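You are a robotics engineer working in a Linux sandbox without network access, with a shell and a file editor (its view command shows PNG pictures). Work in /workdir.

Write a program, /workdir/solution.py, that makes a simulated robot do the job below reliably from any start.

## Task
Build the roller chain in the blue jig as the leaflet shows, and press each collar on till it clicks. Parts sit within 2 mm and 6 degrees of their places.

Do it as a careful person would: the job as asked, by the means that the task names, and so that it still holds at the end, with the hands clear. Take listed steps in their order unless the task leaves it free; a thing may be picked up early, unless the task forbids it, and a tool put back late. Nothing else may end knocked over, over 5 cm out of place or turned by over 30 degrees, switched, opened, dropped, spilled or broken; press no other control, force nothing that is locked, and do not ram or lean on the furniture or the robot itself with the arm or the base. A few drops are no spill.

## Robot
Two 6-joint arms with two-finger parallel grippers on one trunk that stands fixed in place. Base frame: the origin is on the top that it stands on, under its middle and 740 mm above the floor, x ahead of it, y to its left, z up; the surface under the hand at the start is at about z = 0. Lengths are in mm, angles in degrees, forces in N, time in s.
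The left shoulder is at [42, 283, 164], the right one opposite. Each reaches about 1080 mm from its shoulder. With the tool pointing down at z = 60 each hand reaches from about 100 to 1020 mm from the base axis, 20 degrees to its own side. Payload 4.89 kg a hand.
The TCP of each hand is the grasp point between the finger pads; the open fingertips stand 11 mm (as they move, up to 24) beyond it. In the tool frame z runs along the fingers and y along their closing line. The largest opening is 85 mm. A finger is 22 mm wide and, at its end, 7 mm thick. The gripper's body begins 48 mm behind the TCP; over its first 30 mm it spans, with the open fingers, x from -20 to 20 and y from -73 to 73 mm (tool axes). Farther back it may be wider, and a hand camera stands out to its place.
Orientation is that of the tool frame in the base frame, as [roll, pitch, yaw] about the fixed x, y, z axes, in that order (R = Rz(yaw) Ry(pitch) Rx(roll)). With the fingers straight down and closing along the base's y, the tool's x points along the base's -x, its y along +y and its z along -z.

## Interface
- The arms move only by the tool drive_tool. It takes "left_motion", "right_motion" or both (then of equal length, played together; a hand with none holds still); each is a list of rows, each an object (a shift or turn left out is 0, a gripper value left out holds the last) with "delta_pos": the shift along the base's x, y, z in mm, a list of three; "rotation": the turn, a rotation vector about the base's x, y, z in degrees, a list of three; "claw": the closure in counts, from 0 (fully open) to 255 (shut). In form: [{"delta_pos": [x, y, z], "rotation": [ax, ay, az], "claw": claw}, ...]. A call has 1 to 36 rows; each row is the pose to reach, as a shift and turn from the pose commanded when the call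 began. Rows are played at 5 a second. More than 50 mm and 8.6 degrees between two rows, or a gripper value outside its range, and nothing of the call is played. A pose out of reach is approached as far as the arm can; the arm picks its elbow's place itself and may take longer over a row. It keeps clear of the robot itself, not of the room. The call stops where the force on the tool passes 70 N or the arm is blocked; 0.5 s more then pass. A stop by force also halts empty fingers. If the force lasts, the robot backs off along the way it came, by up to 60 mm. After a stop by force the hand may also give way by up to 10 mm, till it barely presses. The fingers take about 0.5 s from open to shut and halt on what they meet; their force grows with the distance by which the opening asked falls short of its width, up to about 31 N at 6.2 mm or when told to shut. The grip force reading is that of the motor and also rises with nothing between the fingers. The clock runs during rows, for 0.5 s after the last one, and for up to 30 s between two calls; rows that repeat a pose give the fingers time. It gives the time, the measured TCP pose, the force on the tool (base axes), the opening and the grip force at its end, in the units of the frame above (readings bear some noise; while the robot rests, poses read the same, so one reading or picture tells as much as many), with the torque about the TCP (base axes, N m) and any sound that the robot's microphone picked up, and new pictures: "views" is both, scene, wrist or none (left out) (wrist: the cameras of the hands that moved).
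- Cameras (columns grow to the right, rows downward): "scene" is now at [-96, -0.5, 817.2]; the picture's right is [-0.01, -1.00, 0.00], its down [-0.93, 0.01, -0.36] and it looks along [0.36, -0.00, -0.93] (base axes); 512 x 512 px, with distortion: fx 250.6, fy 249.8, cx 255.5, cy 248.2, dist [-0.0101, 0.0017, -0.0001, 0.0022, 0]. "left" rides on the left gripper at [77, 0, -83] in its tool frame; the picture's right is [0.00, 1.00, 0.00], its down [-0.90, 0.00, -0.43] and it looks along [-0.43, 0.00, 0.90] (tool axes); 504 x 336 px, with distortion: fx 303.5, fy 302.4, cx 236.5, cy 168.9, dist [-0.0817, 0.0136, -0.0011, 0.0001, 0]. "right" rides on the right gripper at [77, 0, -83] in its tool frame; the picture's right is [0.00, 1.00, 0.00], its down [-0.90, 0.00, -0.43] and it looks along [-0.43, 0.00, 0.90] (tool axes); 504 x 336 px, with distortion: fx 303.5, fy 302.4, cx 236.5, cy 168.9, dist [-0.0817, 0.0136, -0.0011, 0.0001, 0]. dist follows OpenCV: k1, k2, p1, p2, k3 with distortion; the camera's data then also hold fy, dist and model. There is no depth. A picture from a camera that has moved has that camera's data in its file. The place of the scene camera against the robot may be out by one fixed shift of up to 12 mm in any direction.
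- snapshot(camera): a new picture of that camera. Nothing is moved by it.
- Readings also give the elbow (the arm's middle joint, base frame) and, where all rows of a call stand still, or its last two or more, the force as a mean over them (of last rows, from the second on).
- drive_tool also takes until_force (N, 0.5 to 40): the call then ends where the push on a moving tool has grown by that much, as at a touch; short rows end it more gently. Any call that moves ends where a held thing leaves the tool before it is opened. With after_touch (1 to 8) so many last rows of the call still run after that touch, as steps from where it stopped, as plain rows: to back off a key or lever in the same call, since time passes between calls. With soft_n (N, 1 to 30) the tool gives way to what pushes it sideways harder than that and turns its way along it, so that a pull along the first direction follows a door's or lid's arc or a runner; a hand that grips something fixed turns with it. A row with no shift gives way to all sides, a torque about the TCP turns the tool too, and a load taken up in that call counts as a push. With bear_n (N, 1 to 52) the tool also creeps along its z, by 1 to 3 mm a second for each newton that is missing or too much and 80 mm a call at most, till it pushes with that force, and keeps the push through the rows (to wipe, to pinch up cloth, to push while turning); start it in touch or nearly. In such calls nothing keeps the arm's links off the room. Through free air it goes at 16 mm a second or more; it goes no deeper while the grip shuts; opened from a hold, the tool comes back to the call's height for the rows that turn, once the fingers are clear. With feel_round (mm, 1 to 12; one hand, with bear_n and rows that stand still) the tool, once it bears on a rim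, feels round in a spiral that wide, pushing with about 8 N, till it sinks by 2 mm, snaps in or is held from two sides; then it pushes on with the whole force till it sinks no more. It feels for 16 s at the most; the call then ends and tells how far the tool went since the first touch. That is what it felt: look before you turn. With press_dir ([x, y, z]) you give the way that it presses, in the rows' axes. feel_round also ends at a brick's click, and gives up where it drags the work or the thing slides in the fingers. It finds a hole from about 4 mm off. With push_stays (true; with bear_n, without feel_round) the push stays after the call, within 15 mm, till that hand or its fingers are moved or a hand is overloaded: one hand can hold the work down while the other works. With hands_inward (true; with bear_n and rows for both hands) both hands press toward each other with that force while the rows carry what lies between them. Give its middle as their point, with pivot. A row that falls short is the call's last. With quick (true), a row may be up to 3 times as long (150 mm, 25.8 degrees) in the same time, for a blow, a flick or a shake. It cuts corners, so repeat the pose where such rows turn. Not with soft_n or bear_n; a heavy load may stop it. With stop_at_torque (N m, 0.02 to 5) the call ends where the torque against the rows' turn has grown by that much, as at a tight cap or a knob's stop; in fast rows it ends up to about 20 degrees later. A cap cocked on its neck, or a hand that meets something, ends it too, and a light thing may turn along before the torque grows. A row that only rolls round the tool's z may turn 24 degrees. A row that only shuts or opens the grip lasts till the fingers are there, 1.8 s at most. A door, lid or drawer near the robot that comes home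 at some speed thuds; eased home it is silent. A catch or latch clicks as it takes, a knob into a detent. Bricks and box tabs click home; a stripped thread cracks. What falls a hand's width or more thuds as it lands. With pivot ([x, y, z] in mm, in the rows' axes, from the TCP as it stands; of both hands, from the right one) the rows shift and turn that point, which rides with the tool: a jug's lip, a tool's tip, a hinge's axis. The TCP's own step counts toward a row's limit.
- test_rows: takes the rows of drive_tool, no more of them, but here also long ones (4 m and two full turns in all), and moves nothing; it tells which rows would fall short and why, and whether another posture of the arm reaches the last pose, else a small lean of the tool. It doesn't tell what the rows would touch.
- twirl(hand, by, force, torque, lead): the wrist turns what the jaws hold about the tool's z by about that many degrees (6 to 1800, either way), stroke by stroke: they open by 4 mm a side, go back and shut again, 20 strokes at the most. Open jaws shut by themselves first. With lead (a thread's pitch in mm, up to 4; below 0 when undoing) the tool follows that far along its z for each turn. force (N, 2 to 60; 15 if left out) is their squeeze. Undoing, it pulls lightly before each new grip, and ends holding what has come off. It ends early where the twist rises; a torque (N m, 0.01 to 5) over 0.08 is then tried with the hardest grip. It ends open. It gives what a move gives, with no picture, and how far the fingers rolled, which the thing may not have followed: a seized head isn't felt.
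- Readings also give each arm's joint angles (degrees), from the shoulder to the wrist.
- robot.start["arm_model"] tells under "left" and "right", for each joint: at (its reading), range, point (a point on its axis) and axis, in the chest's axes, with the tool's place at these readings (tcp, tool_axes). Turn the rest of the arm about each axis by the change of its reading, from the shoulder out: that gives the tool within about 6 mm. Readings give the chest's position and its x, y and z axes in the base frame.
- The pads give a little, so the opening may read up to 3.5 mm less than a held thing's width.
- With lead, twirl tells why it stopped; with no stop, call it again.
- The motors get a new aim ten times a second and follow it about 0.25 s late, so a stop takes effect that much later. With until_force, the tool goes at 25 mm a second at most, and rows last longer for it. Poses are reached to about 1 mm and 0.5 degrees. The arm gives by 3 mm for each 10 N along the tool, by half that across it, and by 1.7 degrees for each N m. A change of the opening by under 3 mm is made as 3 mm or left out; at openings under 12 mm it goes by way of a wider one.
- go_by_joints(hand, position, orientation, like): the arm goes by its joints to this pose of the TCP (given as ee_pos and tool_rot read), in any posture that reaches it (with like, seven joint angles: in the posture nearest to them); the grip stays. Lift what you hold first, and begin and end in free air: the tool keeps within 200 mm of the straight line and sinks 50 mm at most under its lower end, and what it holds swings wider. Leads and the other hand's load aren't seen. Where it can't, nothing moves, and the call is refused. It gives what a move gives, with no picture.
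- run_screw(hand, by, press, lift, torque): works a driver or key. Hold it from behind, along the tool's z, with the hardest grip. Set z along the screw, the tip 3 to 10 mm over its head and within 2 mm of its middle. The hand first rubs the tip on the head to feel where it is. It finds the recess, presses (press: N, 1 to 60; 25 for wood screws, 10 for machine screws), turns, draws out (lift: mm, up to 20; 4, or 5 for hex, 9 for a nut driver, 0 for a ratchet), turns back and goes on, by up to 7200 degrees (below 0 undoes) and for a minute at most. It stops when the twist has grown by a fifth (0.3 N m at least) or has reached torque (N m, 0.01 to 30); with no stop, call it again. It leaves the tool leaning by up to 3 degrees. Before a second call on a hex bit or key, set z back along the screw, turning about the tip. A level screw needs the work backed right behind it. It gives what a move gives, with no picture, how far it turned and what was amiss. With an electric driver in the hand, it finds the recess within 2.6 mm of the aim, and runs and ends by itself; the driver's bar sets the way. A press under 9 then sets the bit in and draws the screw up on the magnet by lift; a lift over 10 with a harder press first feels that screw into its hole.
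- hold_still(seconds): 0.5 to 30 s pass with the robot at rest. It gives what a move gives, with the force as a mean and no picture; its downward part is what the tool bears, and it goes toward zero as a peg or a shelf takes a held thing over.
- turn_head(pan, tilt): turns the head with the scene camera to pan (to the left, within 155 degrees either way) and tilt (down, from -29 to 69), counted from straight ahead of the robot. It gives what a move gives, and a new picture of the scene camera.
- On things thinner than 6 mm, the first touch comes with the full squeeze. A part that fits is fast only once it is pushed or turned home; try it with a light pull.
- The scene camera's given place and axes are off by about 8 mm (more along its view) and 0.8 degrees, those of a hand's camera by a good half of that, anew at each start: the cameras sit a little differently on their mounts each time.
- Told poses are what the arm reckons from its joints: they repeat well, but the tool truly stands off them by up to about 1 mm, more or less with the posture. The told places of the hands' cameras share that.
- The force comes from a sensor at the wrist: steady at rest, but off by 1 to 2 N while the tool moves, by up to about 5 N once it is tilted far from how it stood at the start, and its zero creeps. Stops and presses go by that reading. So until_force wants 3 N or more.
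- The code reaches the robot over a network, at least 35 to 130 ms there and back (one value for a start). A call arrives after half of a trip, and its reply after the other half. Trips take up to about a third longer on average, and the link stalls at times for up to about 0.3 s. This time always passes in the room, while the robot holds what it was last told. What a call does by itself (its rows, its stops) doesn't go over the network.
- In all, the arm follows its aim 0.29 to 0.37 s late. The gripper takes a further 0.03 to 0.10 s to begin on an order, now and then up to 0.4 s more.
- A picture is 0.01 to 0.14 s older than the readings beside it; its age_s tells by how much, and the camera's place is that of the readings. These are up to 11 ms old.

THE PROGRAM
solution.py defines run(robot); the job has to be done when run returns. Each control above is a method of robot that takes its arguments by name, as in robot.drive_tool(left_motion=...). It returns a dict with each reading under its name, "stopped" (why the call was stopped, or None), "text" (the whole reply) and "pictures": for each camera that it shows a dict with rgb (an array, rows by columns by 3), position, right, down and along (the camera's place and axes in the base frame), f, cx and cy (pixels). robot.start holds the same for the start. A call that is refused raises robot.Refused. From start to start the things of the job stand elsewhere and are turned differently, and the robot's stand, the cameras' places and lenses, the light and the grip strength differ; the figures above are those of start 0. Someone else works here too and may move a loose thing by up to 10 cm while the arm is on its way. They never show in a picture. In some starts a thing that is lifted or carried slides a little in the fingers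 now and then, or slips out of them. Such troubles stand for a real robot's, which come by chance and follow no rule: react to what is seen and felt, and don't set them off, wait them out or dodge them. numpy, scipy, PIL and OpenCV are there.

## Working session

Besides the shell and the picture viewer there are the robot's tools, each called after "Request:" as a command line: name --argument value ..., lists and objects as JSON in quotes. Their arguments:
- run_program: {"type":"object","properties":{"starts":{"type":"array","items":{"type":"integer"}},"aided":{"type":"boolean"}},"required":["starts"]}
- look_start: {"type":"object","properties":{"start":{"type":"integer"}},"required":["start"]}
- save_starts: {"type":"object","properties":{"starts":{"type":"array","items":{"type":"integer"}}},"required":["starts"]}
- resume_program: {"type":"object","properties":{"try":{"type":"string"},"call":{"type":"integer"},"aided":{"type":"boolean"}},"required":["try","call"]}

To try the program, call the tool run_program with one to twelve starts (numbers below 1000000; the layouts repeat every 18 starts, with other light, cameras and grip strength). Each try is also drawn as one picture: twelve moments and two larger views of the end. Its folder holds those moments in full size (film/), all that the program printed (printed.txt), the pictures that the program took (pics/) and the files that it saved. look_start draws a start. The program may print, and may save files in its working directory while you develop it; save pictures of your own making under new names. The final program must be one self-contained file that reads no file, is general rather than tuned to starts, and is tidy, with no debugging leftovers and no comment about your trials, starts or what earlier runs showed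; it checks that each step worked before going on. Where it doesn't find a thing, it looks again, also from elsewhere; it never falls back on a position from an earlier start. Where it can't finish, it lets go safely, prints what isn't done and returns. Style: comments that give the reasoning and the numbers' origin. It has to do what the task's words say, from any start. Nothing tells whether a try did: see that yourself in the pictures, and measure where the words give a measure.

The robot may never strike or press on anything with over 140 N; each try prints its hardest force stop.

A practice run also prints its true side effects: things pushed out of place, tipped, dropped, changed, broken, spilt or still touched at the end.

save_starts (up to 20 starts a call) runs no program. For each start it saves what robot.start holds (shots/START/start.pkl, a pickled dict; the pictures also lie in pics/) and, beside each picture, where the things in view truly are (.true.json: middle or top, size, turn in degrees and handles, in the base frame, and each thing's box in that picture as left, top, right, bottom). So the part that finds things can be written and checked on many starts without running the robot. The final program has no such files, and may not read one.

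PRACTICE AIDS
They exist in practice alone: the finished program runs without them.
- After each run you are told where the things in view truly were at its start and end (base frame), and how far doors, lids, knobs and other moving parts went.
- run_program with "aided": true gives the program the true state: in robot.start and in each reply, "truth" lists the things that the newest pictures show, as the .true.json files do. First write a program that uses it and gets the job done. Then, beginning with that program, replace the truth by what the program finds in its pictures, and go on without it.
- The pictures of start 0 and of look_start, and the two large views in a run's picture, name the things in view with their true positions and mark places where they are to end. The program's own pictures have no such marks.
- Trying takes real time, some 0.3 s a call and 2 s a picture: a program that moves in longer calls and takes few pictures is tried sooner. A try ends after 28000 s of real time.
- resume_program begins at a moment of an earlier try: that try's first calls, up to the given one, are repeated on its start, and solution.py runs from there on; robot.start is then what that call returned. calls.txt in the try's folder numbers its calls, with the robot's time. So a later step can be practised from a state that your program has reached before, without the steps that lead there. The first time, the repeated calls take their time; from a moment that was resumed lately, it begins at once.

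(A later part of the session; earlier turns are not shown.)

```bash
cd /workdir; cat src/b_shapes.py src/c_picture.py
```

```text
# ---------------------------------------------------------------------------------------------
# Shapes. An outline is an array of edge points, each with its tangent: shape (n, 2, 3).
# ---------------------------------------------------------------------------------------------

def arc(x, z, radius, count, start=0.0, span=360.0):
    angles = np.radians(start + span * (np.arange(count) + 0.5) / count)
    cos, sin, flat = np.cos(angles), np.sin(angles), np.zeros(count)
    return np.stack([np.c_[x + radius * cos, radius * sin, flat + z], np.c_[-sin, cos, flat]], axis=1)


def segment(a, b, count):
    a, b = np.array(a, float), np.array(b, float)
    points = a + (b - a) * (np.arange(count)[:, None] + 0.5) / count
    return np.stack([points, np.tile((b - a) / np.linalg.norm(b - a), (count, 1))], axis=1)


def placed(outline, origin, axes):
    result = outline @ axes.T
    result[:, 0] += origin
    return result


def plate_contour():
    """Round an outer plate or a roller link, anticlockwise: two eyes, and a waist that bows in by 1.8 mm."""
    x = np.linspace(18, -18, 11)
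    bow = 1.8 / 18 ** 2
    waist = np.stack([np.c_[x, WAIST + bow * x * x, 0 * x], np.c_[0 * x - 1, -2 * bow * x, 0 * x]], axis=1)
    half = np.concatenate([arc(PITCH / 2, 0, EYE_RADIUS, 20, -100, 200), waist])
    return np.concatenate([half, half * (-1, -1, 1)])


def raised(outline, z):
    return placed(outline, z * UP, np.eye(3))


def jig_rim():
    length, width = JIG_HALF
    corners = [(-length, -width), (length, -width), (length, width), (-length, width)]
    return np.concatenate([segment((*corners[k - 1], JIG_TOP), (*corners[k], JIG_TOP), 60 if k % 2 else 14)
                           for k in range(4)])


# A part's frame has its origin in the middle of its underside, z up and x along its length.
CONTOUR = {"plate": plate_contour(), "link": plate_contour(), "collar": arc(0, 0, COLLAR_RADIUS, 32)}
HOLES = {kind: [arc(x, 0, HOLE_RADIUS, 12) for x in (-PITCH / 2, PITCH / 2)] for kind in ("plate", "link")}
HOLES["collar"] = [arc(0, 0, BORE_RADIUS, 12)]
OUTLINE = {kind: raised(np.concatenate([CONTOUR[kind], *HOLES[kind]]), HEIGHT[kind]) for kind in CONTOUR}
OUTLINE["pin"] = np.concatenate([arc(0, HEAD_TOP, HEAD_RADIUS, 28), arc(0, HEIGHT["pin"], TIP_RADIUS, 16)])
# Rims, as x, z and radius, whose hulls make up the whole part.
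PIECES = {kind: [np.concatenate([arc(*rim, 24)[:, 0] for rim in piece]) for piece in pieces] for kind, pieces in {
    "pin": [[(0, 0, HEAD_RADIUS), (0, HEAD_TOP, HEAD_RADIUS)],
            [(0, HEAD_TOP, SHANK_RADIUS), (0, 41, SHANK_RADIUS), (0, HEIGHT["pin"], TIP_RADIUS)]],
    "plate": [product((-PITCH / 2, PITCH / 2), (0, HEIGHT["plate"]), [EYE_RADIUS])],
    "link": [product((-PITCH / 2, PITCH / 2), (0, HEIGHT["link"]), [EYE_RADIUS])],
    "collar": [[(0, 0, COLLAR_RADIUS), (0, HEIGHT["collar"], COLLAR_RADIUS)]]}.items()}
JIG_RIM = jig_rim()
JIG_MARKS = np.concatenate([arc(x, JIG_TOP, POCKET_RADIUS, 20) for x in POCKETS]
                           + [arc(x, JIG_TOP + HEIGHT["plate"], WASHER_RADIUS, 24) for x in (-POST_X, POST_X)])
# The bar, then its washers, posts and bolts.
JIG_SOLIDS = [JIG_RIM] + [arc(side * x, z, radius, 12) for side in (1, -1) for x, z, radius in (
    (POST_X, JIG_TOP + HEIGHT["plate"], WASHER_RADIUS), (POST_X, POST_TOP, SHANK_RADIUS), (150, 18.0, 6.5))]


@dataclass(eq=False)
class Part:
    kind: str
    origin: np.ndarray
    axes: np.ndarray
    score: float = 1.0

    @property
    def middle(self):
        return self.origin + self.axes[:, 2] * HEIGHT[self.kind] / 2

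    @property
    def lean(self):
        return math.degrees(math.atan2(gap(self.axes[:, 2], UP), self.axes[2, 2]))

    @property
    def lying(self):
        return self.lean > 50

    @property
    def top(self):
        return self.origin + self.axes[:, 2] * HEIGHT[self.kind]

    @property
    def body(self):
        """Points whose hull is the part."""
        return self.origin + np.concatenate(PIECES[self.kind]) @ self.axes.T

    @property
    def floor(self):
        return float(self.body[:, 2].min())

    def moved(self, shift, rotation=(0, 0, 0)):
        """The part shifted, and turned about its middle by a rotation vector."""
        axes = turn(rotation, 1.0) @ self.axes
        return replace(self, origin=self.middle + shift - axes[:, 2] * HEIGHT[self.kind] / 2, axes=axes)

    def out_of(self, origin, axes):
        """The part, given in a frame, in that frame's parent."""
        return replace(self, origin=origin + axes @ self.origin, axes=axes @ self.axes)

    def into(self, origin, axes):
        return replace(self, origin=(self.origin - origin) @ axes, axes=axes.T @ self.axes)


def resting(kind, place, yaw=0.0, lying=False):
    """A part at rest with its middle over a place on its floor. A lying pin slopes from head to tip."""
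    slope = math.degrees(math.atan((HEAD_RADIUS - SHANK_RADIUS) / (41 - HEAD_TOP))) if kind == "pin" else 0
    part = Part(kind, np.zeros(3), turn(UP, yaw) @ turn((1, 0, 0), 90 + slope if lying else 0))
    return part.moved(place - np.r_[part.middle[:2], part.floor])


def tip_reach(opening):
    """How far the fingertips stand beyond the TCP; found by touching the bench at these openings."""
    return float(np.interp(opening, (18, 32, 52, 68, 85), (24.3, 23.3, 20.5, 16.6, 10.8)))


def finger_boxes(opening):
    """Boxes round one finger in the tool frame, as (half width in x, y from, y to, z from, z to).

    They are the pad, its carrier and the linkage, which reaches the told 73 mm when open.
    """
    tip, inner = tip_reach(opening), opening / 2
    return [(11, inner, inner + 7.5, tip - 38, tip), (11, inner + 5, inner + 15, tip - 38, tip - 6),
            (16, inner + 3, inner + 33, tip - 60, tip - 37), (20, inner + 3, 73, -80, tip - 56)]


# ---------------------------------------------------------------------------------------------
# Pictures, and fitting outlines to their edges
# ---------------------------------------------------------------------------------------------

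# Where a hand camera is told to sit in the tool frame, and its right, down and along there.
CAMERA_PLACE = np.array([77.0, 0.0, -83.0])
CAMERA_AXES = np.array([[0.0, 1.0, 0.0], [-0.9026, 0.0, -0.4305], [-0.4305, 0.0, 0.9026]])


class Camera:
    """What the calibration learns of a camera: its mounting error and its colour cast."""

    def __init__(self):
        self.shift, self.rotation, self.cast = np.zeros(3), np.eye(3), np.zeros(2)

    def set_error(self, error):
        self.shift, self.rotation = np.array(error[:3]), turn(error[3:], 1.0)


class Picture:
    def __init__(self, data, camera, tool=None, opening=85.0):
        """tool is the (place, axes) of the hand that carries the camera, if one does."""
        self.data, self.camera, self.tool, self.opening = data, camera, tool, opening
        self.told_axes = np.array([data["right"], data["down"], data["along"]], float)
        self.smooth = cv2.GaussianBlur(data["rgb"].astype(np.float32), (0, 0), 0.6)

    @property
    def eye(self):
        return self.data["position"] + self.camera.shift @ self.told_axes

    @property
    def axes(self):
        return self.camera.rotation @ self.told_axes

    def foreseen(self, tool, opening):
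        """The same hand camera at another (place, axes) of its hand, to tell what it would show."""
        view = copy(self)
        view.data = {**self.data, "position": tool[0] + tool[1] @ CAMERA_PLACE}
        view.told_axes, view.tool, view.opening = CAMERA_AXES @ tool[1].T, tool, opening
        return view

    def pixels(self, points):
        """Projects points with OpenCV's lens model; those far outside the view get -1000."""
        local = (points - self.eye) @ self.axes.T
        depth = np.maximum(local[..., 2], 1e-3)
        x, y = local[..., 0] / depth, local[..., 1] / depth
        k1, k2, p1, p2, k3 = self.data["dist"]
        r2 = x * x + y * y
        radial = 1 + r2 * (k1 + r2 * (k2 + r2 * k3))
        column = self.data["f"] * (x * radial + 2 * p1 * x * y + p2 * (r2 + 2 * x * x)) + self.data["cx"]
        row = self.data["fy"] * (y * radial + p1 * (r2 + 2 * y * y) + 2 * p2 * x * y) + self.data["cy"]
        return np.where(r2[..., None] < 4, np.stack([column, row], -1), -1000.0)

    def shows(self, points, border=3):
        """Whether points are inside the picture and not behind the hand's own fingers."""
        pixels = self.pixels(points)
        rows, columns = self.smooth.shape[:2]
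        shown = ((pixels >= border) & (pixels < (columns - border, rows - border))).all(-1)
        if self.tool is not None:
            place, axes = self.tool
            eye, rays = (self.eye - place) @ axes, (points - self.eye) @ axes + 1e-9
            for half, y0, y1, z0, z1 in finger_boxes(self.opening):
                for side in (1, -1):
                    a = ((-half, side * y0, z0) - eye) / rays
                    b = ((half, side * y1, z1) - eye) / rays
                    enters, leaves = np.minimum(a, b).max(-1), np.maximum(a, b).min(-1)
                    shown &= (enters > leaves) | (enters > 0.99)
        return shown

    def sample(self, image, pixels, mode=cv2.INTER_LINEAR):
        return cv2.remap(image, pixels.astype(np.float32), None, mode, borderMode=cv2.BORDER_REPLICATE)

    def at(self, image, points):
        return self.sample(image, self.pixels(points)[None])[0]

    @cached_property
    def chroma(self):
        """Log ratios red/green and blue/green, which don't depend on how bright the light is."""
        logs = np.log(self.smooth + 6)
        return np.stack([logs[..., 0] - logs[..., 1], logs[..., 2] - logs[..., 1]], -1)

    @cached_property
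    def mat_brightness(self):
        return float(np.average(self.smooth[..., 1], weights=self.colour("mat") + 1e-6))

    def colour(self, name):
        """How much each pixel, from 0 to 1, has that colour.

        Measured chromas: mat (-0.66, -0.2), up to (-0.35, -0.15) in glare; jig (-0.35, 0.31);
        steel and white things (0, -0.05); wood (0.23, -0.39); brass (0.2, -0.75); fence (0.5, -0.1).
        """
        red, blue = np.moveaxis(self.chroma - self.camera.cast.astype(np.float32), -1, 0)
        if name == "mat":
            return ramp(red, -0.2, -0.32) * ramp(blue, 0.06, -0.02) * ramp(blue, -0.55, -0.4)
        if name == "blue":
            return ramp(blue, 0.08, 0.2) * ramp(red, -0.05, -0.15)
        if name == "grey":
            return ramp(red, -0.42, -0.14) * ramp(red, 0.2, 0.1) * ramp(blue, 0.2, 0.1) * ramp(blue, -0.32, -0.2)
        if name == "brass":
            # Where it glints, the red and green channels clip and the blue ratio shrinks.
            glint = ramp(self.smooth[..., 0], 225, 250)
            return ramp(blue - 0.3 * glint, -0.42, -0.6) * ramp(red, -0.2, -0.02) * ramp(self.smooth[..., 0], 28, 48)
        if name == "wood":
            return ramp(red, 0.08, 0.16) * ramp(blue, -0.18, -0.28) * ramp(blue, -0.65, -0.55)
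        return ramp(red, 0.22, 0.32) * ramp(blue, -0.28, -0.2)

    def patches(self, name):
        """A colour as a picture whose edges can be fitted."""
        return cv2.GaussianBlur(100 * self.colour(name), (0, 0), 0.8)

    def edges(self, outline, reach, image=None):
        """Looks across an outline, up to reach pixels, for the strongest change of colour.

        Gives the edge pixels, the outline's normals there and the edges' strengths (0 if unseen).
        """
        image = self.smooth if image is None else image
        pixels = self.pixels(outline[:, 0])
        along = self.pixels(outline[:, 0] + 0.1 * outline[:, 1]) - pixels
        along /= np.linalg.norm(along, axis=1, keepdims=True) + 1e-9
        normals = along[:, ::-1] * (1, -1)
        steps = np.arange(-reach - 0.5, reach + 0.51, 0.25)
        line = pixels[:, None] + normals[:, None] * steps[None, :, None]
        profile = sum(self.sample(image, line + k * along[:, None], cv2.INTER_CUBIC) for k in (-0.7, 0, 0.7)) / 3
        slope = np.linalg.norm(np.atleast_3d(profile[:, 4:] - profile[:, :-4]), axis=2)
        before, here, after, steps = slope[:, :-2], slope[:, 1:-1], slope[:, 2:], steps[3:-3]
        peaks = np.where((here >= before) & (here > after), here, 0)
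        best = np.arange(len(outline)), np.argmax(peaks * np.exp(-0.7 * (steps / reach) ** 2), axis=1)
        curve = np.minimum(before[best] - 2 * here[best] + after[best], -1e-6)
        offsets = steps[best[1]] + 0.25 * np.clip(0.5 * (before[best] - after[best]) / curve, -1, 1)
        return pixels + normals * offsets[:, None], normals, peaks[best] * self.shows(outline[:, 0])

    def support(self, outline, image=None):
        """The share of an outline's shown points that have an edge within a pixel; 1.5 for blurred patches."""
        found, _, strength = self.edges(outline, 2.5 if image is None else 3.5, image)
        miss = np.linalg.norm(found - self.pixels(outline[:, 0]), axis=1) / (1 if image is None else 1.5)
        shown = self.shows(outline[:, 0]).sum()
        return float((ramp(strength, 3, 9) * ramp(miss, 1.4, 0.7)).sum() / max(shown, len(outline) / 2))


def fit(pictures, outline_of, start, spread, reaches, images=None):
    """Moves the parameters of outline_of(parameters) until it lies on the pictures' edges.

    spread says how far each parameter may be expected to stray from its start. Edges are sought
    anew in each round, with shorter reach; the Cauchy loss disregards those of other things.
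    """
    start = np.array(start, float)
    values = start.copy()
    for reach in reaches:
        outline = outline_of(values)
        found = [picture.edges(outline, reach, image)
                 for picture, image in zip(pictures, images or [None] * len(pictures))]
        weights = [ramp(strength, 3, 12) for _, _, strength in found]
        scale = max(0.4, reach / 5)
        for _ in range(4):
            def misses(trial):
                points = outline_of(trial)[:, 0]
                return np.concatenate([((picture.pixels(points) - pixels) * normals).sum(1)
                                       for picture, (pixels, normals, _) in zip(pictures, found)])
            miss = misses(values)
            slopes = np.stack([(misses(values + 0.01 * step) - miss) / 0.01 for step in np.eye(len(values))], 1)
            weight = np.concatenate(weights) / (scale ** 2 + miss ** 2)
            prior = 1 / np.square(spread)
            values -= np.linalg.solve(slopes.T @ (slopes * weight[:, None]) + np.diag(prior),
                                      slopes.T @ (weight * miss) + prior * (values - start))
    outline_of(values)
    return values


def fit_part(pictures, part, spread, reaches=(3, 2, 1.5), axes=np.eye(3)):
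    """The part where the pictures show it; spread is for its shift and its turn along axes."""
    def trial(values):
        return part.moved(axes @ values[:3], axes @ values[3:])

    def outline_of(values):
        moved = trial(values)
        return placed(outline, moved.origin, moved.axes)

    def hues(picture):
        """A round side shows stripes of light that are stronger than its edges, but all of one hue."""
        patches = picture.patches("brass" if part.kind == "collar" else "grey")
        return patches if part.kind in ROUND else np.dstack([picture.smooth, patches])

    images = [hues(picture) if part.lying else None for picture in pictures]
    outline = seen_outline(pictures[-1], part)
    found = trial(fit(pictures, outline_of, np.zeros(6), np.maximum(spread, 1e-3), reaches, images))
    found.score = min(picture.support(placed(seen_outline(picture, found), found.origin, found.axes), image)
                      for picture, image in zip(pictures, images))
    return found


def seen_outline(picture, part):
    """The edges to look for, in the part's frame: those of its top face, unless it lies on its side."""
    eye = (picture.eye - part.origin) @ part.axes
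    if part.kind == "pin":
        return pin_outline(eye, part.lying)
    if not part.lying:
        return OUTLINE[part.kind]
    # The faces now stand upright and mirror the mat, which leaves the near half of the curved side.
    contour, height, thick = CONTOUR[part.kind], HEIGHT[part.kind], HEIGHT["plate"]
    near = contour[(np.cross(contour[:, 1], UP) * (eye - contour[:, 0])).sum(1) > 0.1 * np.linalg.norm(eye)]
    across = contour[:, 0] @ np.cross(UP, eye)
    ends = [segment(end, end + height * UP, 6) for end in contour[[across.argmin(), across.argmax()], 0]]
    window = [raised(near[abs(near[:, 0, 0]) < 14], z) for z in (thick, height - thick) if part.kind == "link"]
    return np.concatenate([near, raised(near, height), *ends, *window])


def pin_outline(eye, lying):
    """A lying pin shows its silhouette, a standing one its tip and what the shank leaves of its head."""
    def shadow(points):
        rays = points - eye
        return (rays @ null_space(eye[None]) * (eye @ eye) / (rays @ eye)[:, None]).astype(np.float32)

    hulls = [piece[cv2.convexHull(shadow(piece), returnPoints=False)[:, 0]] for piece in PIECES["pin"]]
    outline = OUTLINE["pin"]
    if lying:
        outline = np.concatenate([segment(a, b, math.ceil(np.linalg.norm(b - a) / 2))
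                                  for hull in hulls for a, b in zip(hull, np.roll(hull, 1, axis=0))])
    depths = np.array([[cv2.pointPolygonTest(flat, point, True) for point in shadow(outline[:, 0]).tolist()]
                       for flat in map(shadow, hulls)])
    return outline[depths.max(0) < 0.3 if lying else (outline[:, 0, 2] > HEAD_TOP) | (depths[1] < -0.6)]
```

```bash
cd /workdir; cat src/d_find.py
```

```text
# ---------------------------------------------------------------------------------------------
# Finding the jig and the parts
# ---------------------------------------------------------------------------------------------

def grid_points(xs, ys, z):
    x, y = np.meshgrid(xs, ys, indexing="ij")
    return np.stack([x, y, np.full_like(x, z)], -1)


def disc(radius):
    return cv2.getStructuringElement(cv2.MORPH_ELLIPSE, (2 * radius + 1, 2 * radius + 1))


def find_jig(picture, low, high):
    """The middle and axes of the longest blue bar between two corners, or None."""
    points = grid_points(np.arange(low[0], high[0], 2.0), np.arange(low[1], high[1], 2.0), JIG_TOP)
    blue = (picture.sample(picture.colour("blue"), picture.pixels(points)) > 0.5) & picture.shows(points)
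    labels, count = ndimage.label(ndimage.binary_closing(blue, iterations=3))
    best, least = None, 0.35
    for label in 1 + np.argsort(np.bincount(labels.ravel(), minlength=2)[1:])[::-1][:min(count, 8)]:
        middle, sides, angle = cv2.minAreaRect(points[labels == label][:, :2].astype(np.float32))
        # A side face adds up to 10 mm to the width, hence the looser measure across.
        wrong = abs(max(sides) / (2 * JIG_HALF[0]) - 1) + 0.4 * abs(min(sides) / (2 * JIG_HALF[1]) - 1)
        if wrong < least:
            yaw = wrap(angle + (90 if sides[1] > sides[0] else 0) - 90, 180) + 90
            best, least = (np.array([*middle, 0.0]), turn(UP, yaw)), wrong
    return best


def calibrate(pictures, jig):
    """Fits the camera's mounting error and the jig's place to pictures of the jig from one hand.

    Gives the jig as this arm reckons it, and how well the worst picture agrees.
    """
    camera = pictures[0].camera

    def jig_at(values):
        return np.array([values[0], values[1], 0.0]), turn(UP, values[2])

    def outline_of(outline):
        def trial(values):
            camera.set_error(values[3:])
            return placed(outline, *jig_at(values))
        return trial

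    # The told camera places can be 30 pixels out, so first match the blue patch alone.
    spread = np.array([10, 10, 2, 5, 5, 5, 0.5, 0.5, 0.5])
    values = np.r_[jig[0][:2], bearing(jig[1][:, 0]), np.zeros(6)]
    patches = [picture.patches("blue") for picture in pictures]
    values = fit(pictures, outline_of(JIG_RIM), values, spread, (45, 30, 20, 12, 8), patches)
    values = fit(pictures, outline_of(JIG_RIM), values, spread, (8, 5))
    whole = np.concatenate([JIG_RIM, JIG_MARKS])
    values = fit(pictures, outline_of(whole), values, spread, (4, 3, 2, 2))
    face = placed(np.concatenate([segment((-140, y, JIG_TOP), (140, y, JIG_TOP), 30) for y in (-18, 18)]),
                  *jig_at(values))[:, 0]
    seen = np.concatenate([picture.at(picture.chroma, face)[picture.shows(face)] for picture in pictures])
    camera.cast = np.median(seen, axis=0) - (-0.35, 0.31)
    rim = placed(JIG_RIM, *jig_at(values))
    return jig_at(values), min(picture.support(rim[picture.shows(rim[:, 0])]) for picture in pictures)


def align(scene, jig):
    """Corrects the scene camera's told place, which puts things up to 25 mm out, by the known jig."""
    def rim(values):
        scene.camera.set_error(values)
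        return placed(JIG_RIM, *jig)

    fit([scene], rim, np.zeros(6), (7, 7, 9, 0.6, 0.6, 0.6), (12, 8, 5, 3, 2), [scene.patches("blue")])


class Plan:
    """A picture laid out flat on the bench, to be searched for round edges and faces.

    A level plane at another height shows as this plan scaled about the point under the camera.
    """

    def __init__(self, picture):
        self.picture, self.eye = picture, picture.eye
        self.step = self.eye[2] / 380  # a little finer than the pixels
        centre = self.eye - picture.axes[2] * self.eye[2] / picture.axes[2, 2]
        offsets = np.arange(-430, 430) * self.step
        self.points = grid_points(centre[0] + offsets, centre[1] + offsets, 0.0)
        self.pixels = picture.pixels(self.points)
        coarse = picture.shows(self.points[2::4, 2::4]).astype(np.uint8)
        self.shown = cv2.erode(cv2.resize(coarse, self.pixels.shape[:2], interpolation=cv2.INTER_NEAREST),
                               np.ones((7, 7), np.uint8)).astype(np.float32)
        flat = cv2.GaussianBlur(picture.sample(np.log(picture.smooth + 20), self.pixels), (0, 0), 0.7)
        down, across = np.gradient(flat, axis=(0, 1))
        xx, yy, xy = (down * down).sum(2), (across * across).sum(2), (down * across).sum(2)
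        # An edge's direction as a doubled angle, so that light on dark counts like dark on light.
        weight = self.shown / (xx + yy + 0.05 ** 2)
        self.direction = ((xx - yy) * weight, 2 * xy * weight)

    def colour(self, name):
        return self.picture.sample(self.picture.colour(name), self.pixels) * self.shown

    def scale(self, z):
        return self.eye[2] / (self.eye[2] - z)

    def lifted(self, image, z):
        """An image of the plan, moved so that each cell tells of the point at height z over it."""
        scale = self.scale(z)
        under = (self.eye[:2] - self.points[0, 0, :2]) / self.step
        matrix = np.array([[scale, 0, under[1] * (1 - scale)], [0, scale, under[0] * (1 - scale)]])
        return cv2.warpAffine(image, matrix, image.shape, flags=cv2.INTER_LINEAR | cv2.WARP_INVERSE_MAP)

    def offsets(self, z, radius):
        size = self.step / self.scale(z)
        half = int(radius / size) + 3
        return *(np.mgrid[-half:half + 1, -half:half + 1] * size), size

    def ring(self, z, radius):
        """How much of a circle at that height is lined with edges."""
        x, y, size = self.offsets(z, radius)
        r2 = x * x + y * y + 1e-9
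        weight = np.exp(-0.5 * ((np.sqrt(r2) - radius) / (0.7 * size)) ** 2)
        weight /= weight.sum()
        kernels = ((x * x - y * y) / r2 * weight, 2 * x * y / r2 * weight)
        return self.lifted(sum(cv2.filter2D(field, -1, kernel) for field, kernel in zip(self.direction, kernels)), z)

    def face(self, image, z, inner, outer):
        """The mean of an image over a flat ring at that height."""
        x, y, size = self.offsets(z, outer)
        r = np.hypot(x, y)
        kernel = ramp(r, outer + size / 2, outer - size / 2) * ramp(r + size * (inner == 0), inner - size / 2, inner + size / 2)
        return self.lifted(cv2.filter2D(image, -1, kernel / kernel.sum()), z)

    def bar(self, image, z, length, width, yaw):
        """By how much an image is greater within a level bar than beside it and beyond its ends."""
        x, y, _ = self.offsets(z, length / 2 + 9)
        along, across = (abs(x * way[0] + y * way[1]) for way in (heading(yaw), heading(yaw + 90)))
        along, across = along - length / 2, across - width / 2
        zones = ((along < -3) & (across < -1.5), (along < -7) & (abs(across - 4.5) < 1.5), (abs(along - 6) < 2) & (across < 0))
        kernel = sum(sign * zone / zone.sum() for sign, zone in zip((1, -1, -1), zones))
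        return self.lifted(cv2.filter2D(image, -1, kernel), z)

    def peaks(self, score, least, apart, most=16):
        """The places, best first, where score is the greatest of its surroundings."""
        size = 2 * int(apart / self.step) + 1
        cells = np.argwhere((score >= least) & (score == cv2.dilate(score, np.ones((size, size), np.uint8))))
        cells = sorted(map(tuple, cells), key=lambda cell: -score[cell])[:most]
        return [(self.points[cell].copy(), float(score[cell])) for cell in cells]


# Spreads of fits: a part slides over its floor, turns on it too, or may lean on something.
SLIDING, TURNING, LEANING = (3, 3, 0, 0, 0, 0), (3, 3, 0, 0, 0, 5), (3, 3, 6, 10, 10, 5)


def find_pins(plan, floor, ground):
    """Standing pins: a steel rim on ground of that colour and a small steel disc straight over it."""
    grey, rim, top = plan.colour("grey"), floor + HEAD_TOP, floor + HEIGHT["pin"]
    head = plan.ring(rim, HEAD_RADIUS).clip(0) * plan.face(grey, rim, 4.5, 6.5)
    tip = plan.ring(top, TIP_RADIUS).clip(0) * plan.face(grey, top, 0, 1.8)
    on_ground = ramp(plan.face(plan.colour(ground), floor, 9.5, 13), 0.1, 0.3)
    pins = []
    for place, score in plan.peaks(np.sqrt(abs(head * (tip + 0.1))) * on_ground, 0.22, 12):
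        pin = fit_part([plan.picture], resting("pin", place + floor * UP), SLIDING, (2, 1.5))
        pins.append(replace(pin, score=pin.score * min(1.0, score / 0.45)))
    return pins


def find_lying(plan, kind, length, width, z, known):
    """Pins or links on their sides: grey bars that aren't known parts. A pin's head may be at either end."""
    grey, yaws = plan.colour("grey"), np.arange(0, 180, 15)
    if kind == "link":
        # Close the window, 12 mm wide, between its two plates.
        grey = cv2.morphologyEx(grey, cv2.MORPH_CLOSE, disc(round(9 / plan.step)))
    scores = np.array([plan.bar(grey, z, length, width, yaw) for yaw in yaws])
    parts = []
    for place, _ in plan.peaks(cv2.GaussianBlur(scores.max(0), (0, 0), 1.0), 0.5, 25, 5):
        row, column = np.round((place - plan.points[0, 0])[:2] / plan.step).astype(int)
        yaw = yaws[scores[:, row, column].argmax()]
        guesses = [resting(kind, place, yaw + turned, True) for turned in ((90, -90) if kind == "pin" else (-5, 0, 5))]
        if not any(other.score > 0.85 and in_line(plan.picture, guesses[0], other) for other in known):
            fits = [fit_part([plan.picture], guess, TURNING, (5, 3, 2, 1.5)) for guess in guesses]
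            parts.append(max(fits, key=lambda part: part.score))
    # Half hidden, too many things look like a bar.
    return [part for part in parts if plan.picture.shows(part.body, border=8).all()]


def find_plates(plan, top):
    """Outer plates and roller links: two steel eyes a pitch apart, with steel between them."""
    picture, grey = plan.picture, plan.colour("grey")
    eye = (plan.ring(top, HOLE_RADIUS) + plan.ring(top, EYE_RADIUS)).clip(0) * plan.face(grey, top, 6, 10.5) ** 2
    eyes = [place + top * UP for place, _ in plan.peaks(eye, 0.4, 10, 30)]
    parts = []
    for a, b in combinations(eyes, 2):
        face = np.linspace(a, b, 13)[2:-2]
        if abs(gap(a, b) - PITCH) > 4.5 or picture.at(picture.colour("grey"), face).mean() < 0.7:
            continue
        # Plates are 1.6 to 3 times as bright as the mat and yellowish, links 0.8 to 1.9 times and bluish.
        red, blue = np.median(picture.at(picture.chroma, face), axis=0) - picture.camera.cast
        brightness = np.median(picture.at(picture.smooth, face)[:, 1]) / picture.mat_brightness
        beside = np.concatenate([face + 19 * heading(bearing(b - a) + side) for side in (90, -90)])
        on_rest = picture.at(picture.colour("wood"), beside).mean() > 0.25
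        kind = "plate" if brightness + 5 * (red - blue) + 0.5 * on_rest > 1.95 else "link"
        if top < HEIGHT[kind]:
            continue
        part = fit_part([picture], resting(kind, (a + b) / 2 - HEIGHT[kind] * UP, bearing(b - a)), TURNING)
        leaning = part if part.score > 0.8 else fit_part([picture], part, LEANING, (4, 3, 2, 1.5))
        parts.append(leaning if leaning.lean > 5 else part)
    return parts


def find_brass(plan):
    """Rough places of collars, whichever way they lie: small patches of brass."""
    brass, z = plan.colour("brass"), 13.0
    score = plan.face(brass, z, 0, 8.5) - plan.face(brass + 0.5 * plan.colour("wood"), z, 13, 17)
    return [Part("collar", place + (z - HEIGHT["collar"]) * UP, np.eye(3), min(1.0, value / 0.5))
            for place, value in plan.peaks(score, 0.25, 14)]


def find_parts(plan):
    parts = [*find_pins(plan, 0.0, "mat"), *find_pins(plan, JIG_TOP, "blue"), *find_brass(plan),
             *find_plates(plan, HEIGHT["plate"]), *find_plates(plan, HEIGHT["link"]),
             *find_plates(plan, HEIGHT["link"] + JIG_TOP)]
    return [*parts, *find_lying(plan, "pin", HEIGHT["pin"], 2 * SHANK_RADIUS, 6.0, parts),
            *find_lying(plan, "link", LENGTH, HEIGHT["link"], 14.0, parts)]


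def measure(pictures, part, floors):
    """The part as two close looks from different heights show it, on whichever floor they agree on."""
    def trials(yaw, lying, spread):
        for floor in floors:
            trial = resting(kind, np.r_[part.middle[:2], floor], yaw, lying)
            trial = trial.moved((sight * (trial.middle[2] - part.middle[2]) / sight[2]) * (1, 1, 0))
            yield fit_part(pictures, trial, spread, (6, 4, 3, 2, 1.5))

    kind, sight, yaw = part.kind, part.middle - pictures[-1].eye, bearing(part.axes[:, 0])
    best = max(trials(yaw, part.lying, SLIDING if kind in ROUND and not part.lying else TURNING), key=lambda trial: trial.score)
    others = []
    if best.score < 0.8 and kind == "collar":
        others = [trial for yaw in range(0, 180, 20) for trial in trials(yaw, True, (3, 3, 0, 0, 0, 10))]
    elif best.score < 0.8 and kind != "pin":
        others = [fit_part(pictures, start, LEANING, (8, 6, 4, 3, 2, 1.5)) for start in (part, best)]
    return max([best, *others], key=lambda trial: trial.score)


def in_line(picture, part, other):
    """Whether the picture shows the two at one spot, as one part taken for two heights would be."""
    if part.kind != other.kind and (part.kind in ROUND or other.kind in ROUND):
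        return False
    a, b = ((each.middle if part.lying or other.lying else each.top) - picture.eye for each in (part, other))
    return np.linalg.norm(np.cross(a, b)) < 11 * np.linalg.norm(a)
```

```bash
cd /workdir; cat src/e_arm.py src/f_bench.py
```

```text
# ---------------------------------------------------------------------------------------------
# The arms. A pose is [x, y, z, yaw, pitch] of the TCP. At yaw 0 the fingers close along y, with
# the camera on the robot's side; a positive pitch turns the camera up about the closing line.
# ---------------------------------------------------------------------------------------------

SIDE = {"right": 1, "left": -1}
OTHER = {"right": "left", "left": "right"}

# From robot.start["arm_model"].
BASE_X, BASE_Y, SHOULDER_Z = 60.0, 420.0, 164.0
UPPER_ARM, FOREARM, OFFSET, NECK, HAND = 425.0, 392.2, 134.0, 100.0, 242.0


def make_pose(place, yaw, pitch=0.0):
    return np.array([*place, yaw, pitch], float)


def at_height(pose, z):
    return make_pose((pose[0], pose[1], z), *pose[3:])


def tool_axes(pose):
    ahead, pitch = heading(pose[3]), math.radians(pose[4])
    return np.array([math.sin(pitch) * UP - math.cos(pitch) * ahead, heading(pose[3] + 90),
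                     -math.cos(pitch) * UP - math.sin(pitch) * ahead]).T


def pose_of(place, axes):
    return make_pose(place, bearing(axes[:, 1]) - 90, math.degrees(math.atan2(axes[2, 0], -axes[2, 2])))


def arm_base(hand):
    return np.array([BASE_X, -BASE_Y * SIDE[hand], 0.0])


def arm_heading(hand, wrist):
    """Where the arm's plane points: it passes the wrist by OFFSET on the outer side."""
    reach = wrist - arm_base(hand)
    return bearing(reach) - SIDE[hand] * math.degrees(math.asin(OFFSET / max(OFFSET, gap(reach, (0, 0)))))


def unwound(hand, pose):
    """The pose with its yaw counted so that turning to it never takes the wrist through its stop."""
    ahead = arm_heading(hand, pose[:3] - HAND * tool_axes(pose)[:, 2])
    return make_pose(pose[:3], ahead + wrap(pose[3] - ahead), pose[4])


def parked(hand, swing):
    """High over the bench. Swung inward, the arm turns its wide shoulder away from the parts."""
    side = SIDE[hand]
    return make_pose(arm_base(hand) + turn(UP, side * swing) @ (380, side * OFFSET, 640), side * swing)


def row_of_balls(a, b, radius, count):
    return np.c_[np.linspace(a, b, count), np.full(count, radius)]


# Balls as x, y, z and radius, sized from the pictures and from the poses that test_rows refuses.
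HEAD_MOUNT = np.concatenate([row_of_balls((0, 0, 10), (0, 0, 65), 34, 3), row_of_balls((25, 0, 80), (47, 0, 80), 25, 2),
                             row_of_balls((-20, 0, 105), (-240, 0, 620), 35, 14), [(-96, 0, 830, 65)]])
# The mount's foot and the block on it, as their tops.
MOUNT_SOLIDS = [arc(0, 30, 58, 16)[:, 0], np.array([(x, y, 105.0) for x in (-50, 73) for y in (-27, 27)])]
# The gripper: linkage, body, fingers, the camera on its bracket, and a housing opposite to it.
GRIPPER = np.array([(0, 45, -68, 22), (0, -45, -68, 22), (0, 0, -100, 38), (0, 25, -28, 20), (0, -25, -28, 20),
                    (0, 0, 5, 18), (40, 0, -108, 24), (68, 0, -97, 20),
                    *((-44, y, z, 21) for y in (8, -8) for z in (-95, -122))], float)


def arm_balls(hand, pose):
    """Balls that fill the arm, as (base to upper arm, elbow to wrist, hand); None if out of reach."""
    axes, base = tool_axes(pose), arm_base(hand)
    wrist = pose[:3] - HAND * axes[:, 2]
    direction = arm_heading(hand, wrist)
    ahead, left = heading(direction), heading(direction + 90)
    inward, shoulder = SIDE[hand] * left, base + SHOULDER_Z * UP
    neck = np.cross(axes[:, 2], left)
    # Keep off the wrist's singular posture and 7 degrees off its last joint's stops.
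    if np.linalg.norm(neck) < 0.6 or abs(math.degrees(math.atan2(neck @ axes[:, 1], -neck @ axes[:, 0]))) > 168:
        return None
    knuckle = wrist - NECK * neck / np.linalg.norm(neck) - OFFSET * inward
    out, up = (knuckle - shoulder) @ ahead, knuckle[2] - SHOULDER_Z
    span = math.hypot(out, up)
    # The elbow folds to a span of 118 mm and stretches to 817 mm.
    if gap(wrist, base) < OFFSET + 30 or not 128 < span < 806:
        return None
    rise = math.atan2(up, out) + math.acos((UPPER_ARM ** 2 + span ** 2 - FOREARM ** 2) / (2 * UPPER_ARM * span))
    if rise > math.radians(170):
        return None
    elbow = shoulder + UPPER_ARM * (math.cos(rise) * ahead + math.sin(rise) * UP)
    beside = OFFSET * inward
    upper = [[(*(base + 10 * UP), 76)], row_of_balls(base + 70 * UP, shoulder, 83, 3),
             row_of_balls(shoulder + beside / 2, shoulder + beside, 63, 2),
             row_of_balls(shoulder + beside, elbow + beside, 54, 9)]
    lower = [row_of_balls(elbow + beside, elbow, 61, 3), row_of_balls(elbow, knuckle, 44, 10),
             row_of_balls(knuckle, knuckle + beside, 45, 4)]
    grip = [row_of_balls(knuckle + beside, wrist, 45, 3), row_of_balls(wrist, pose[:3] - 140 * axes[:, 2], 39, 3),
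            np.c_[pose[:3] + GRIPPER[:, :3] @ axes.T, GRIPPER[:, 3]]]
    return tuple(np.concatenate(balls) for balls in (upper, lower, grip))


def ball_gap(a, b):
    return float((np.linalg.norm(a[:, None, :3] - b[:, :3], axis=2) - a[:, 3:] - b[:, 3]).min())


@cache
def finger_points(opening):
    """Points on the faces of both fingers, at most 6 mm apart, in the tool frame."""
    points = []
    for half, y0, y1, z0, z1 in finger_boxes(opening)[:3]:
        lines = [np.linspace(a, b, int((b - a) / 6) + 2) for a, b in ((-half, half), (y0, y1), (z0, z1))]
        box = np.stack(np.meshgrid(*lines, indexing="ij"), -1)
        face = np.ones(box.shape[:3], bool)
        face[1:-1, 1:-1, 1:-1] = False
        points += [box[face], box[face] * (1, -1, 1)]
    return np.concatenate(points)


# ---------------------------------------------------------------------------------------------
# The bench: what stands on it, and how much room that leaves
# ---------------------------------------------------------------------------------------------

class Leaflet:
    """An A3 sheet that stands like a tent, given by the middle of its front edge and its yaw."""
    HALF, LENGTH, DEPTH, LEAN = 210.0, 297.0, 200.0, 63.0
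    SLOPE = turn((0, 1, 0), -LEAN)[:, 0]

    def __init__(self, values):
        self.first = self.values = np.array(values, float)

    @classmethod
    def outline(cls, values, inset=0.0):
        """Its front edge and the lower part of its sides, which have the mat behind them."""
        a, b = (cls.SLOPE * inset + (0, side * (cls.HALF - inset), 0) for side in (1, -1))
        edges = [segment(a, b, 20), segment(a, a + 170 * cls.SLOPE, 10), segment(b, b + 170 * cls.SLOPE, 10)]
        return placed(np.concatenate(edges), np.array([values[0], values[1], 0.0]), turn(UP, values[2]))

    @classmethod
    def find_all(cls, scene, nearest):
        """Tries all places beyond x = nearest for a frame that is white within and not without."""
        white = cv2.GaussianBlur(scene.colour("grey"), (0, 0), 1.5)
        places = grid_points(np.arange(nearest, 640, 10.0), np.arange(-560, 760, 12.0), 0.0).reshape(-1, 3)
        yaws = np.arange(-24, 25, 4.0)
        scores = np.array([sum(sign * scene.sample(white, scene.pixels(
            places[:, None] + cls.outline((0, 0, yaw), 14 * sign)[:, 0])).mean(1) for sign in (1, -1)) for yaw in yaws])
        leaflets = []
        while scores.max() > 0.4:
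            yaw, k = np.unravel_index(scores.argmax(), scores.shape)
            leaflets.append(cls(fit([scene], cls.outline, (*places[k, :2], yaws[yaw]), (10, 10, 3), (4, 3, 2), [100 * white])))
            scores[:, abs(places[:, 1] - places[k, 1]) < 1.8 * cls.HALF] = 0
        return leaflets

    def refine(self, pictures):
        """The scene camera may be 20 mm out; the calibrated hand cameras know better."""
        images = [picture.patches("mat") for picture in pictures]
        self.values = fit(pictures, self.outline, self.first, (10, 10, 2), (22, 14, 8, 4, 3), images)

    def distance(self, points):
        local = (points - (*self.values[:2], 0)) @ turn(UP, self.values[2])
        deep, across, z = local[..., 0], local[..., 1], local[..., 2]
        front = z * self.SLOPE[0] - deep * self.SLOPE[2]
        outside = np.maximum(np.maximum(front, z - self.LENGTH * self.SLOPE[2]), deep - self.DEPTH)
        return np.hypot(np.maximum(outside, 0), np.maximum(abs(across) - self.HALF, 0))


class Bench:
    CELL = 2.0
    SURE = 0.75  # parts score 0.8 or more, their look-alikes 0.7 at the most

    def __init__(self, scene, jig):
        self.jig, self.loose, self.built, self.overviews = jig, [], [], []
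        self.leaflets = Leaflet.find_all(scene, jig[0][0] + 90)
        # The mat ends at a wall on the right and at the back.
        wide = grid_points(np.arange(0, 1000, 8.0), np.arange(-1100, 400, 8.0), 0.0)
        mat = (scene.sample(scene.colour("mat"), scene.pixels(wide)) > 0.5) & scene.shows(wide)
        mat = wide[ndimage.binary_opening(mat, np.ones((5, 5)))]
        self.right_wall, self.back_wall = mat[:, 1].min(), mat[:, 0].max()
        self.points = grid_points(np.arange(-60, 660, self.CELL), np.arange(self.right_wall, jig[0][1] + 520, self.CELL), 0.0)
        self.bare, self.red = np.zeros((2, *self.points.shape[:2]), bool)

    def on_grid(self, plan, image):
        scale, corner = self.CELL / plan.step, (self.points[0, 0] - plan.points[0, 0]) / plan.step
        return cv2.warpAffine(image, np.array([[scale, 0, corner[1]], [0, scale, corner[0]]]), self.bare.shape[::-1],
                              flags=cv2.INTER_LINEAR | cv2.WARP_INVERSE_MAP) > 0.5

    def note(self, picture, close_to=None):
        """Takes in what a hand camera shows, and gives the cells that it saw and those that were bare.

        A cell is bare if mat shows behind its foot or behind the point 12 mm over it. From afar a
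        cell may be hidden by anything, so only a close look can take the bareness away again.
        """
        plan = Plan(picture)
        mat, red = plan.colour("mat"), plan.colour("red")
        seen = self.on_grid(plan, np.minimum(plan.shown, plan.lifted(plan.shown, BOARD_TOP)))
        if close_to is None:
            self.overviews = self.overviews[-11:] + [picture]
            for leaflet in self.leaflets:
                leaflet.refine(self.overviews)
        else:
            self.bare &= ~(seen & (np.linalg.norm(self.points[..., :2] - close_to[:2], axis=2) < 50))
        bare = self.on_grid(plan, np.maximum(mat, plan.lifted(mat, BOARD_TOP)))
        self.bare |= bare
        self.red |= self.on_grid(plan, np.minimum(red, plan.lifted(red, FENCE_TOP - 6)))
        self.note_parts(plan, close_to)
        return seen, bare

    def note_parts(self, plan, close_to):
        picture = plan.picture
        found = []
        for part in sorted(find_parts(plan), key=lambda part: -part.score):
            sight = np.linspace(picture.eye, part.middle, 60)
            printed = any(leaflet.distance(sight).min() < 4 for leaflet in self.leaflets)
            twice = any(in_line(picture, part, other) for other in found + self.built)
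            post = part.kind == "pin" and gap(abs(part.into(*self.jig).middle), (POST_X, 0)) < 14
            if part.score >= self.SURE and not (printed or twice or post):
                found.append(part)
        for old in self.loose:
            spots = old.middle + (old.body - old.middle) * 0.7
            gone = picture.shows(spots).all() and picture.at(picture.colour("mat"), spots).mean() > 0.85
            gone |= close_to is not None and gap(old.middle, close_to) < 25
            if not gone and not any(in_line(picture, new, old) for new in found):
                found.append(old)
        self.loose = found

    def count(self, kind):
        return sum(part.kind == kind for part in self.loose + self.built)

    def in_the_way(self, part):
        """Whether the fingers, which reach 31 mm to either side of the chain, could meet the part."""
        x, y, _ = abs(part.into(*self.jig).body).T
        return bool(((x < JIG_HALF[0]) & (y < 33)).any())

    def floors(self, part):
        """The heights at which a part that was seen there may rest."""
        x, y, _ = abs(part.into(*self.jig).middle)
        if x < JIG_HALF[0] + 10 and y < JIG_HALF[1] + 10:
            return {0.0, JIG_TOP, *(round(other.top[2], 1) for other in self.built if other.kind not in ROUND)}
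        return {0.0, BOARD_TOP, REST_TOP, FENCE_TOP}

    def room(self, hand, pose, others):
        """How many mm the arm keeps from walls, leaflets, the head's mount, itself and other balls."""
        balls = arm_balls(hand, pose)
        if balls is None:
            return -math.inf
        upper, lower, grip = balls
        moving = np.concatenate([upper[4:], lower, grip])
        x, y, radius = moving[:, 0], moving[:, 1], moving[:, 3]
        # The robot keeps 15 mm from itself, and 40 mm from the same arm's shoulder; the walls are known to 10 mm.
        itself = min(ball_gap(moving, others) - 15, ball_gap(grip, upper) - 40, ball_gap(grip[6:], lower[:12]) - 15)
        walls = min((y - radius).min() - self.right_wall, self.back_wall - (x + radius).max()) - 10
        low_things = (moving[:, 2] - radius)[:-len(GRIPPER)].min() - FENCE_TOP
        return min(itself, walls, low_things, *((leaflet.distance(moving[:, :3]) - radius).min() for leaflet in self.leaflets))


class Relief:
    """The heights of the low things round a place, in cells of 1 mm, for the fingers to keep off."""
    HALF = 180
    UNKNOWN_TOP = 30.0  # over the rest, the board and the samples, and under the fingers' linkage

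    def __init__(self, bench, centre, target=None):
        self.corner = centre[:2] - self.HALF
        # Things narrower than 40 mm are parts, which are drawn below from what is known of them.
        covered = (~bench.bare).astype(np.uint8)
        wide = covered & cv2.dilate(cv2.morphologyEx(covered, cv2.MORPH_OPEN, disc(10)), disc(4))
        fence = covered & cv2.dilate(bench.red.astype(np.uint8), disc(1))
        wide, fence = (cv2.warpAffine(
            mask, np.c_[np.eye(2), (self.corner - bench.points[0, 0, :2])[::-1]] / bench.CELL, (2 * self.HALF,) * 2,
            flags=cv2.INTER_NEAREST | cv2.WARP_INVERSE_MAP, borderMode=cv2.BORDER_REPLICATE) for mask in (wide, fence))
        # What the target stands or leans on is no higher than its lowest point, or is left to be felt.
        propped = target and (target.floor > 6 or 1 < target.lean < 50)
        standing = max(0.0, target.floor - 3 * (target.lean > 1)) if propped else self.UNKNOWN_TOP
        if target and not propped:
            wide[cv2.dilate(self.footprint(target.body).astype(np.uint8), disc(7)) > 0] = 0
        self.height = np.maximum(wide * standing, fence * FENCE_TOP)
        origin, axes = bench.jig
        self.height[self.footprint(origin + (JIG_RIM[:, 0] * (1.025, 1.15, 1)) @ axes.T)] = 0
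        solids = [origin + solid[:, 0] @ axes.T for solid in JIG_SOLIDS] + MOUNT_SOLIDS
        for points in solids + [part.body for part in bench.loose + bench.built if part is not target]:
            self.height = np.maximum(self.height, self.footprint(points) * round(points[:, 2].max(), 1))
        self.levels = np.unique(self.height)[1:]
        self.distance = np.array([cv2.distanceTransform((self.height < level).astype(np.uint8), cv2.DIST_L2, 5)
                                  for level in self.levels] + [np.full(self.height.shape, 999, np.float32)])

    def footprint(self, points):
        hull = cv2.convexHull(np.round(points[:, 1::-1] - self.corner[::-1]).astype(np.int32))
        return cv2.fillConvexPoly(np.zeros((2 * self.HALF,) * 2, np.uint8), hull, 1) > 0

    def cells(self, points):
        return tuple(np.clip(np.round(points[:, :2] - self.corner).astype(int), 0, 2 * self.HALF - 1).T)

    def hidden(self, part, eye):
        """The share of a part, and of a margin round it, that can't be seen from there."""
        points = part.top + (part.body - part.middle)[::6] * (1.4, 1.4, 0)
        rays = np.linspace(points, points + 0.6 * (eye - points), 30).reshape(-1, 3)
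        return float((self.height[self.cells(rays)] > rays[:, 2]).reshape(30, -1).any(0).mean())

    def room(self, pose, opening):
        """How many mm the gripper keeps, sideways, from everything that reaches up to it."""
        fingers, body = finger_points(opening), GRIPPER[GRIPPER[:, 2] < -50]
        points = pose[:3] + np.concatenate([fingers, body[:, :3]]) @ tool_axes(pose).T
        radius = np.r_[np.zeros(len(fingers)), body[:, 3]]
        lowest = points[:, 2] - radius
        if lowest[len(fingers):].min() < 12:
            return -math.inf
        return float((self.distance[(np.searchsorted(self.levels, lowest), *self.cells(points))] - radius).min())
```

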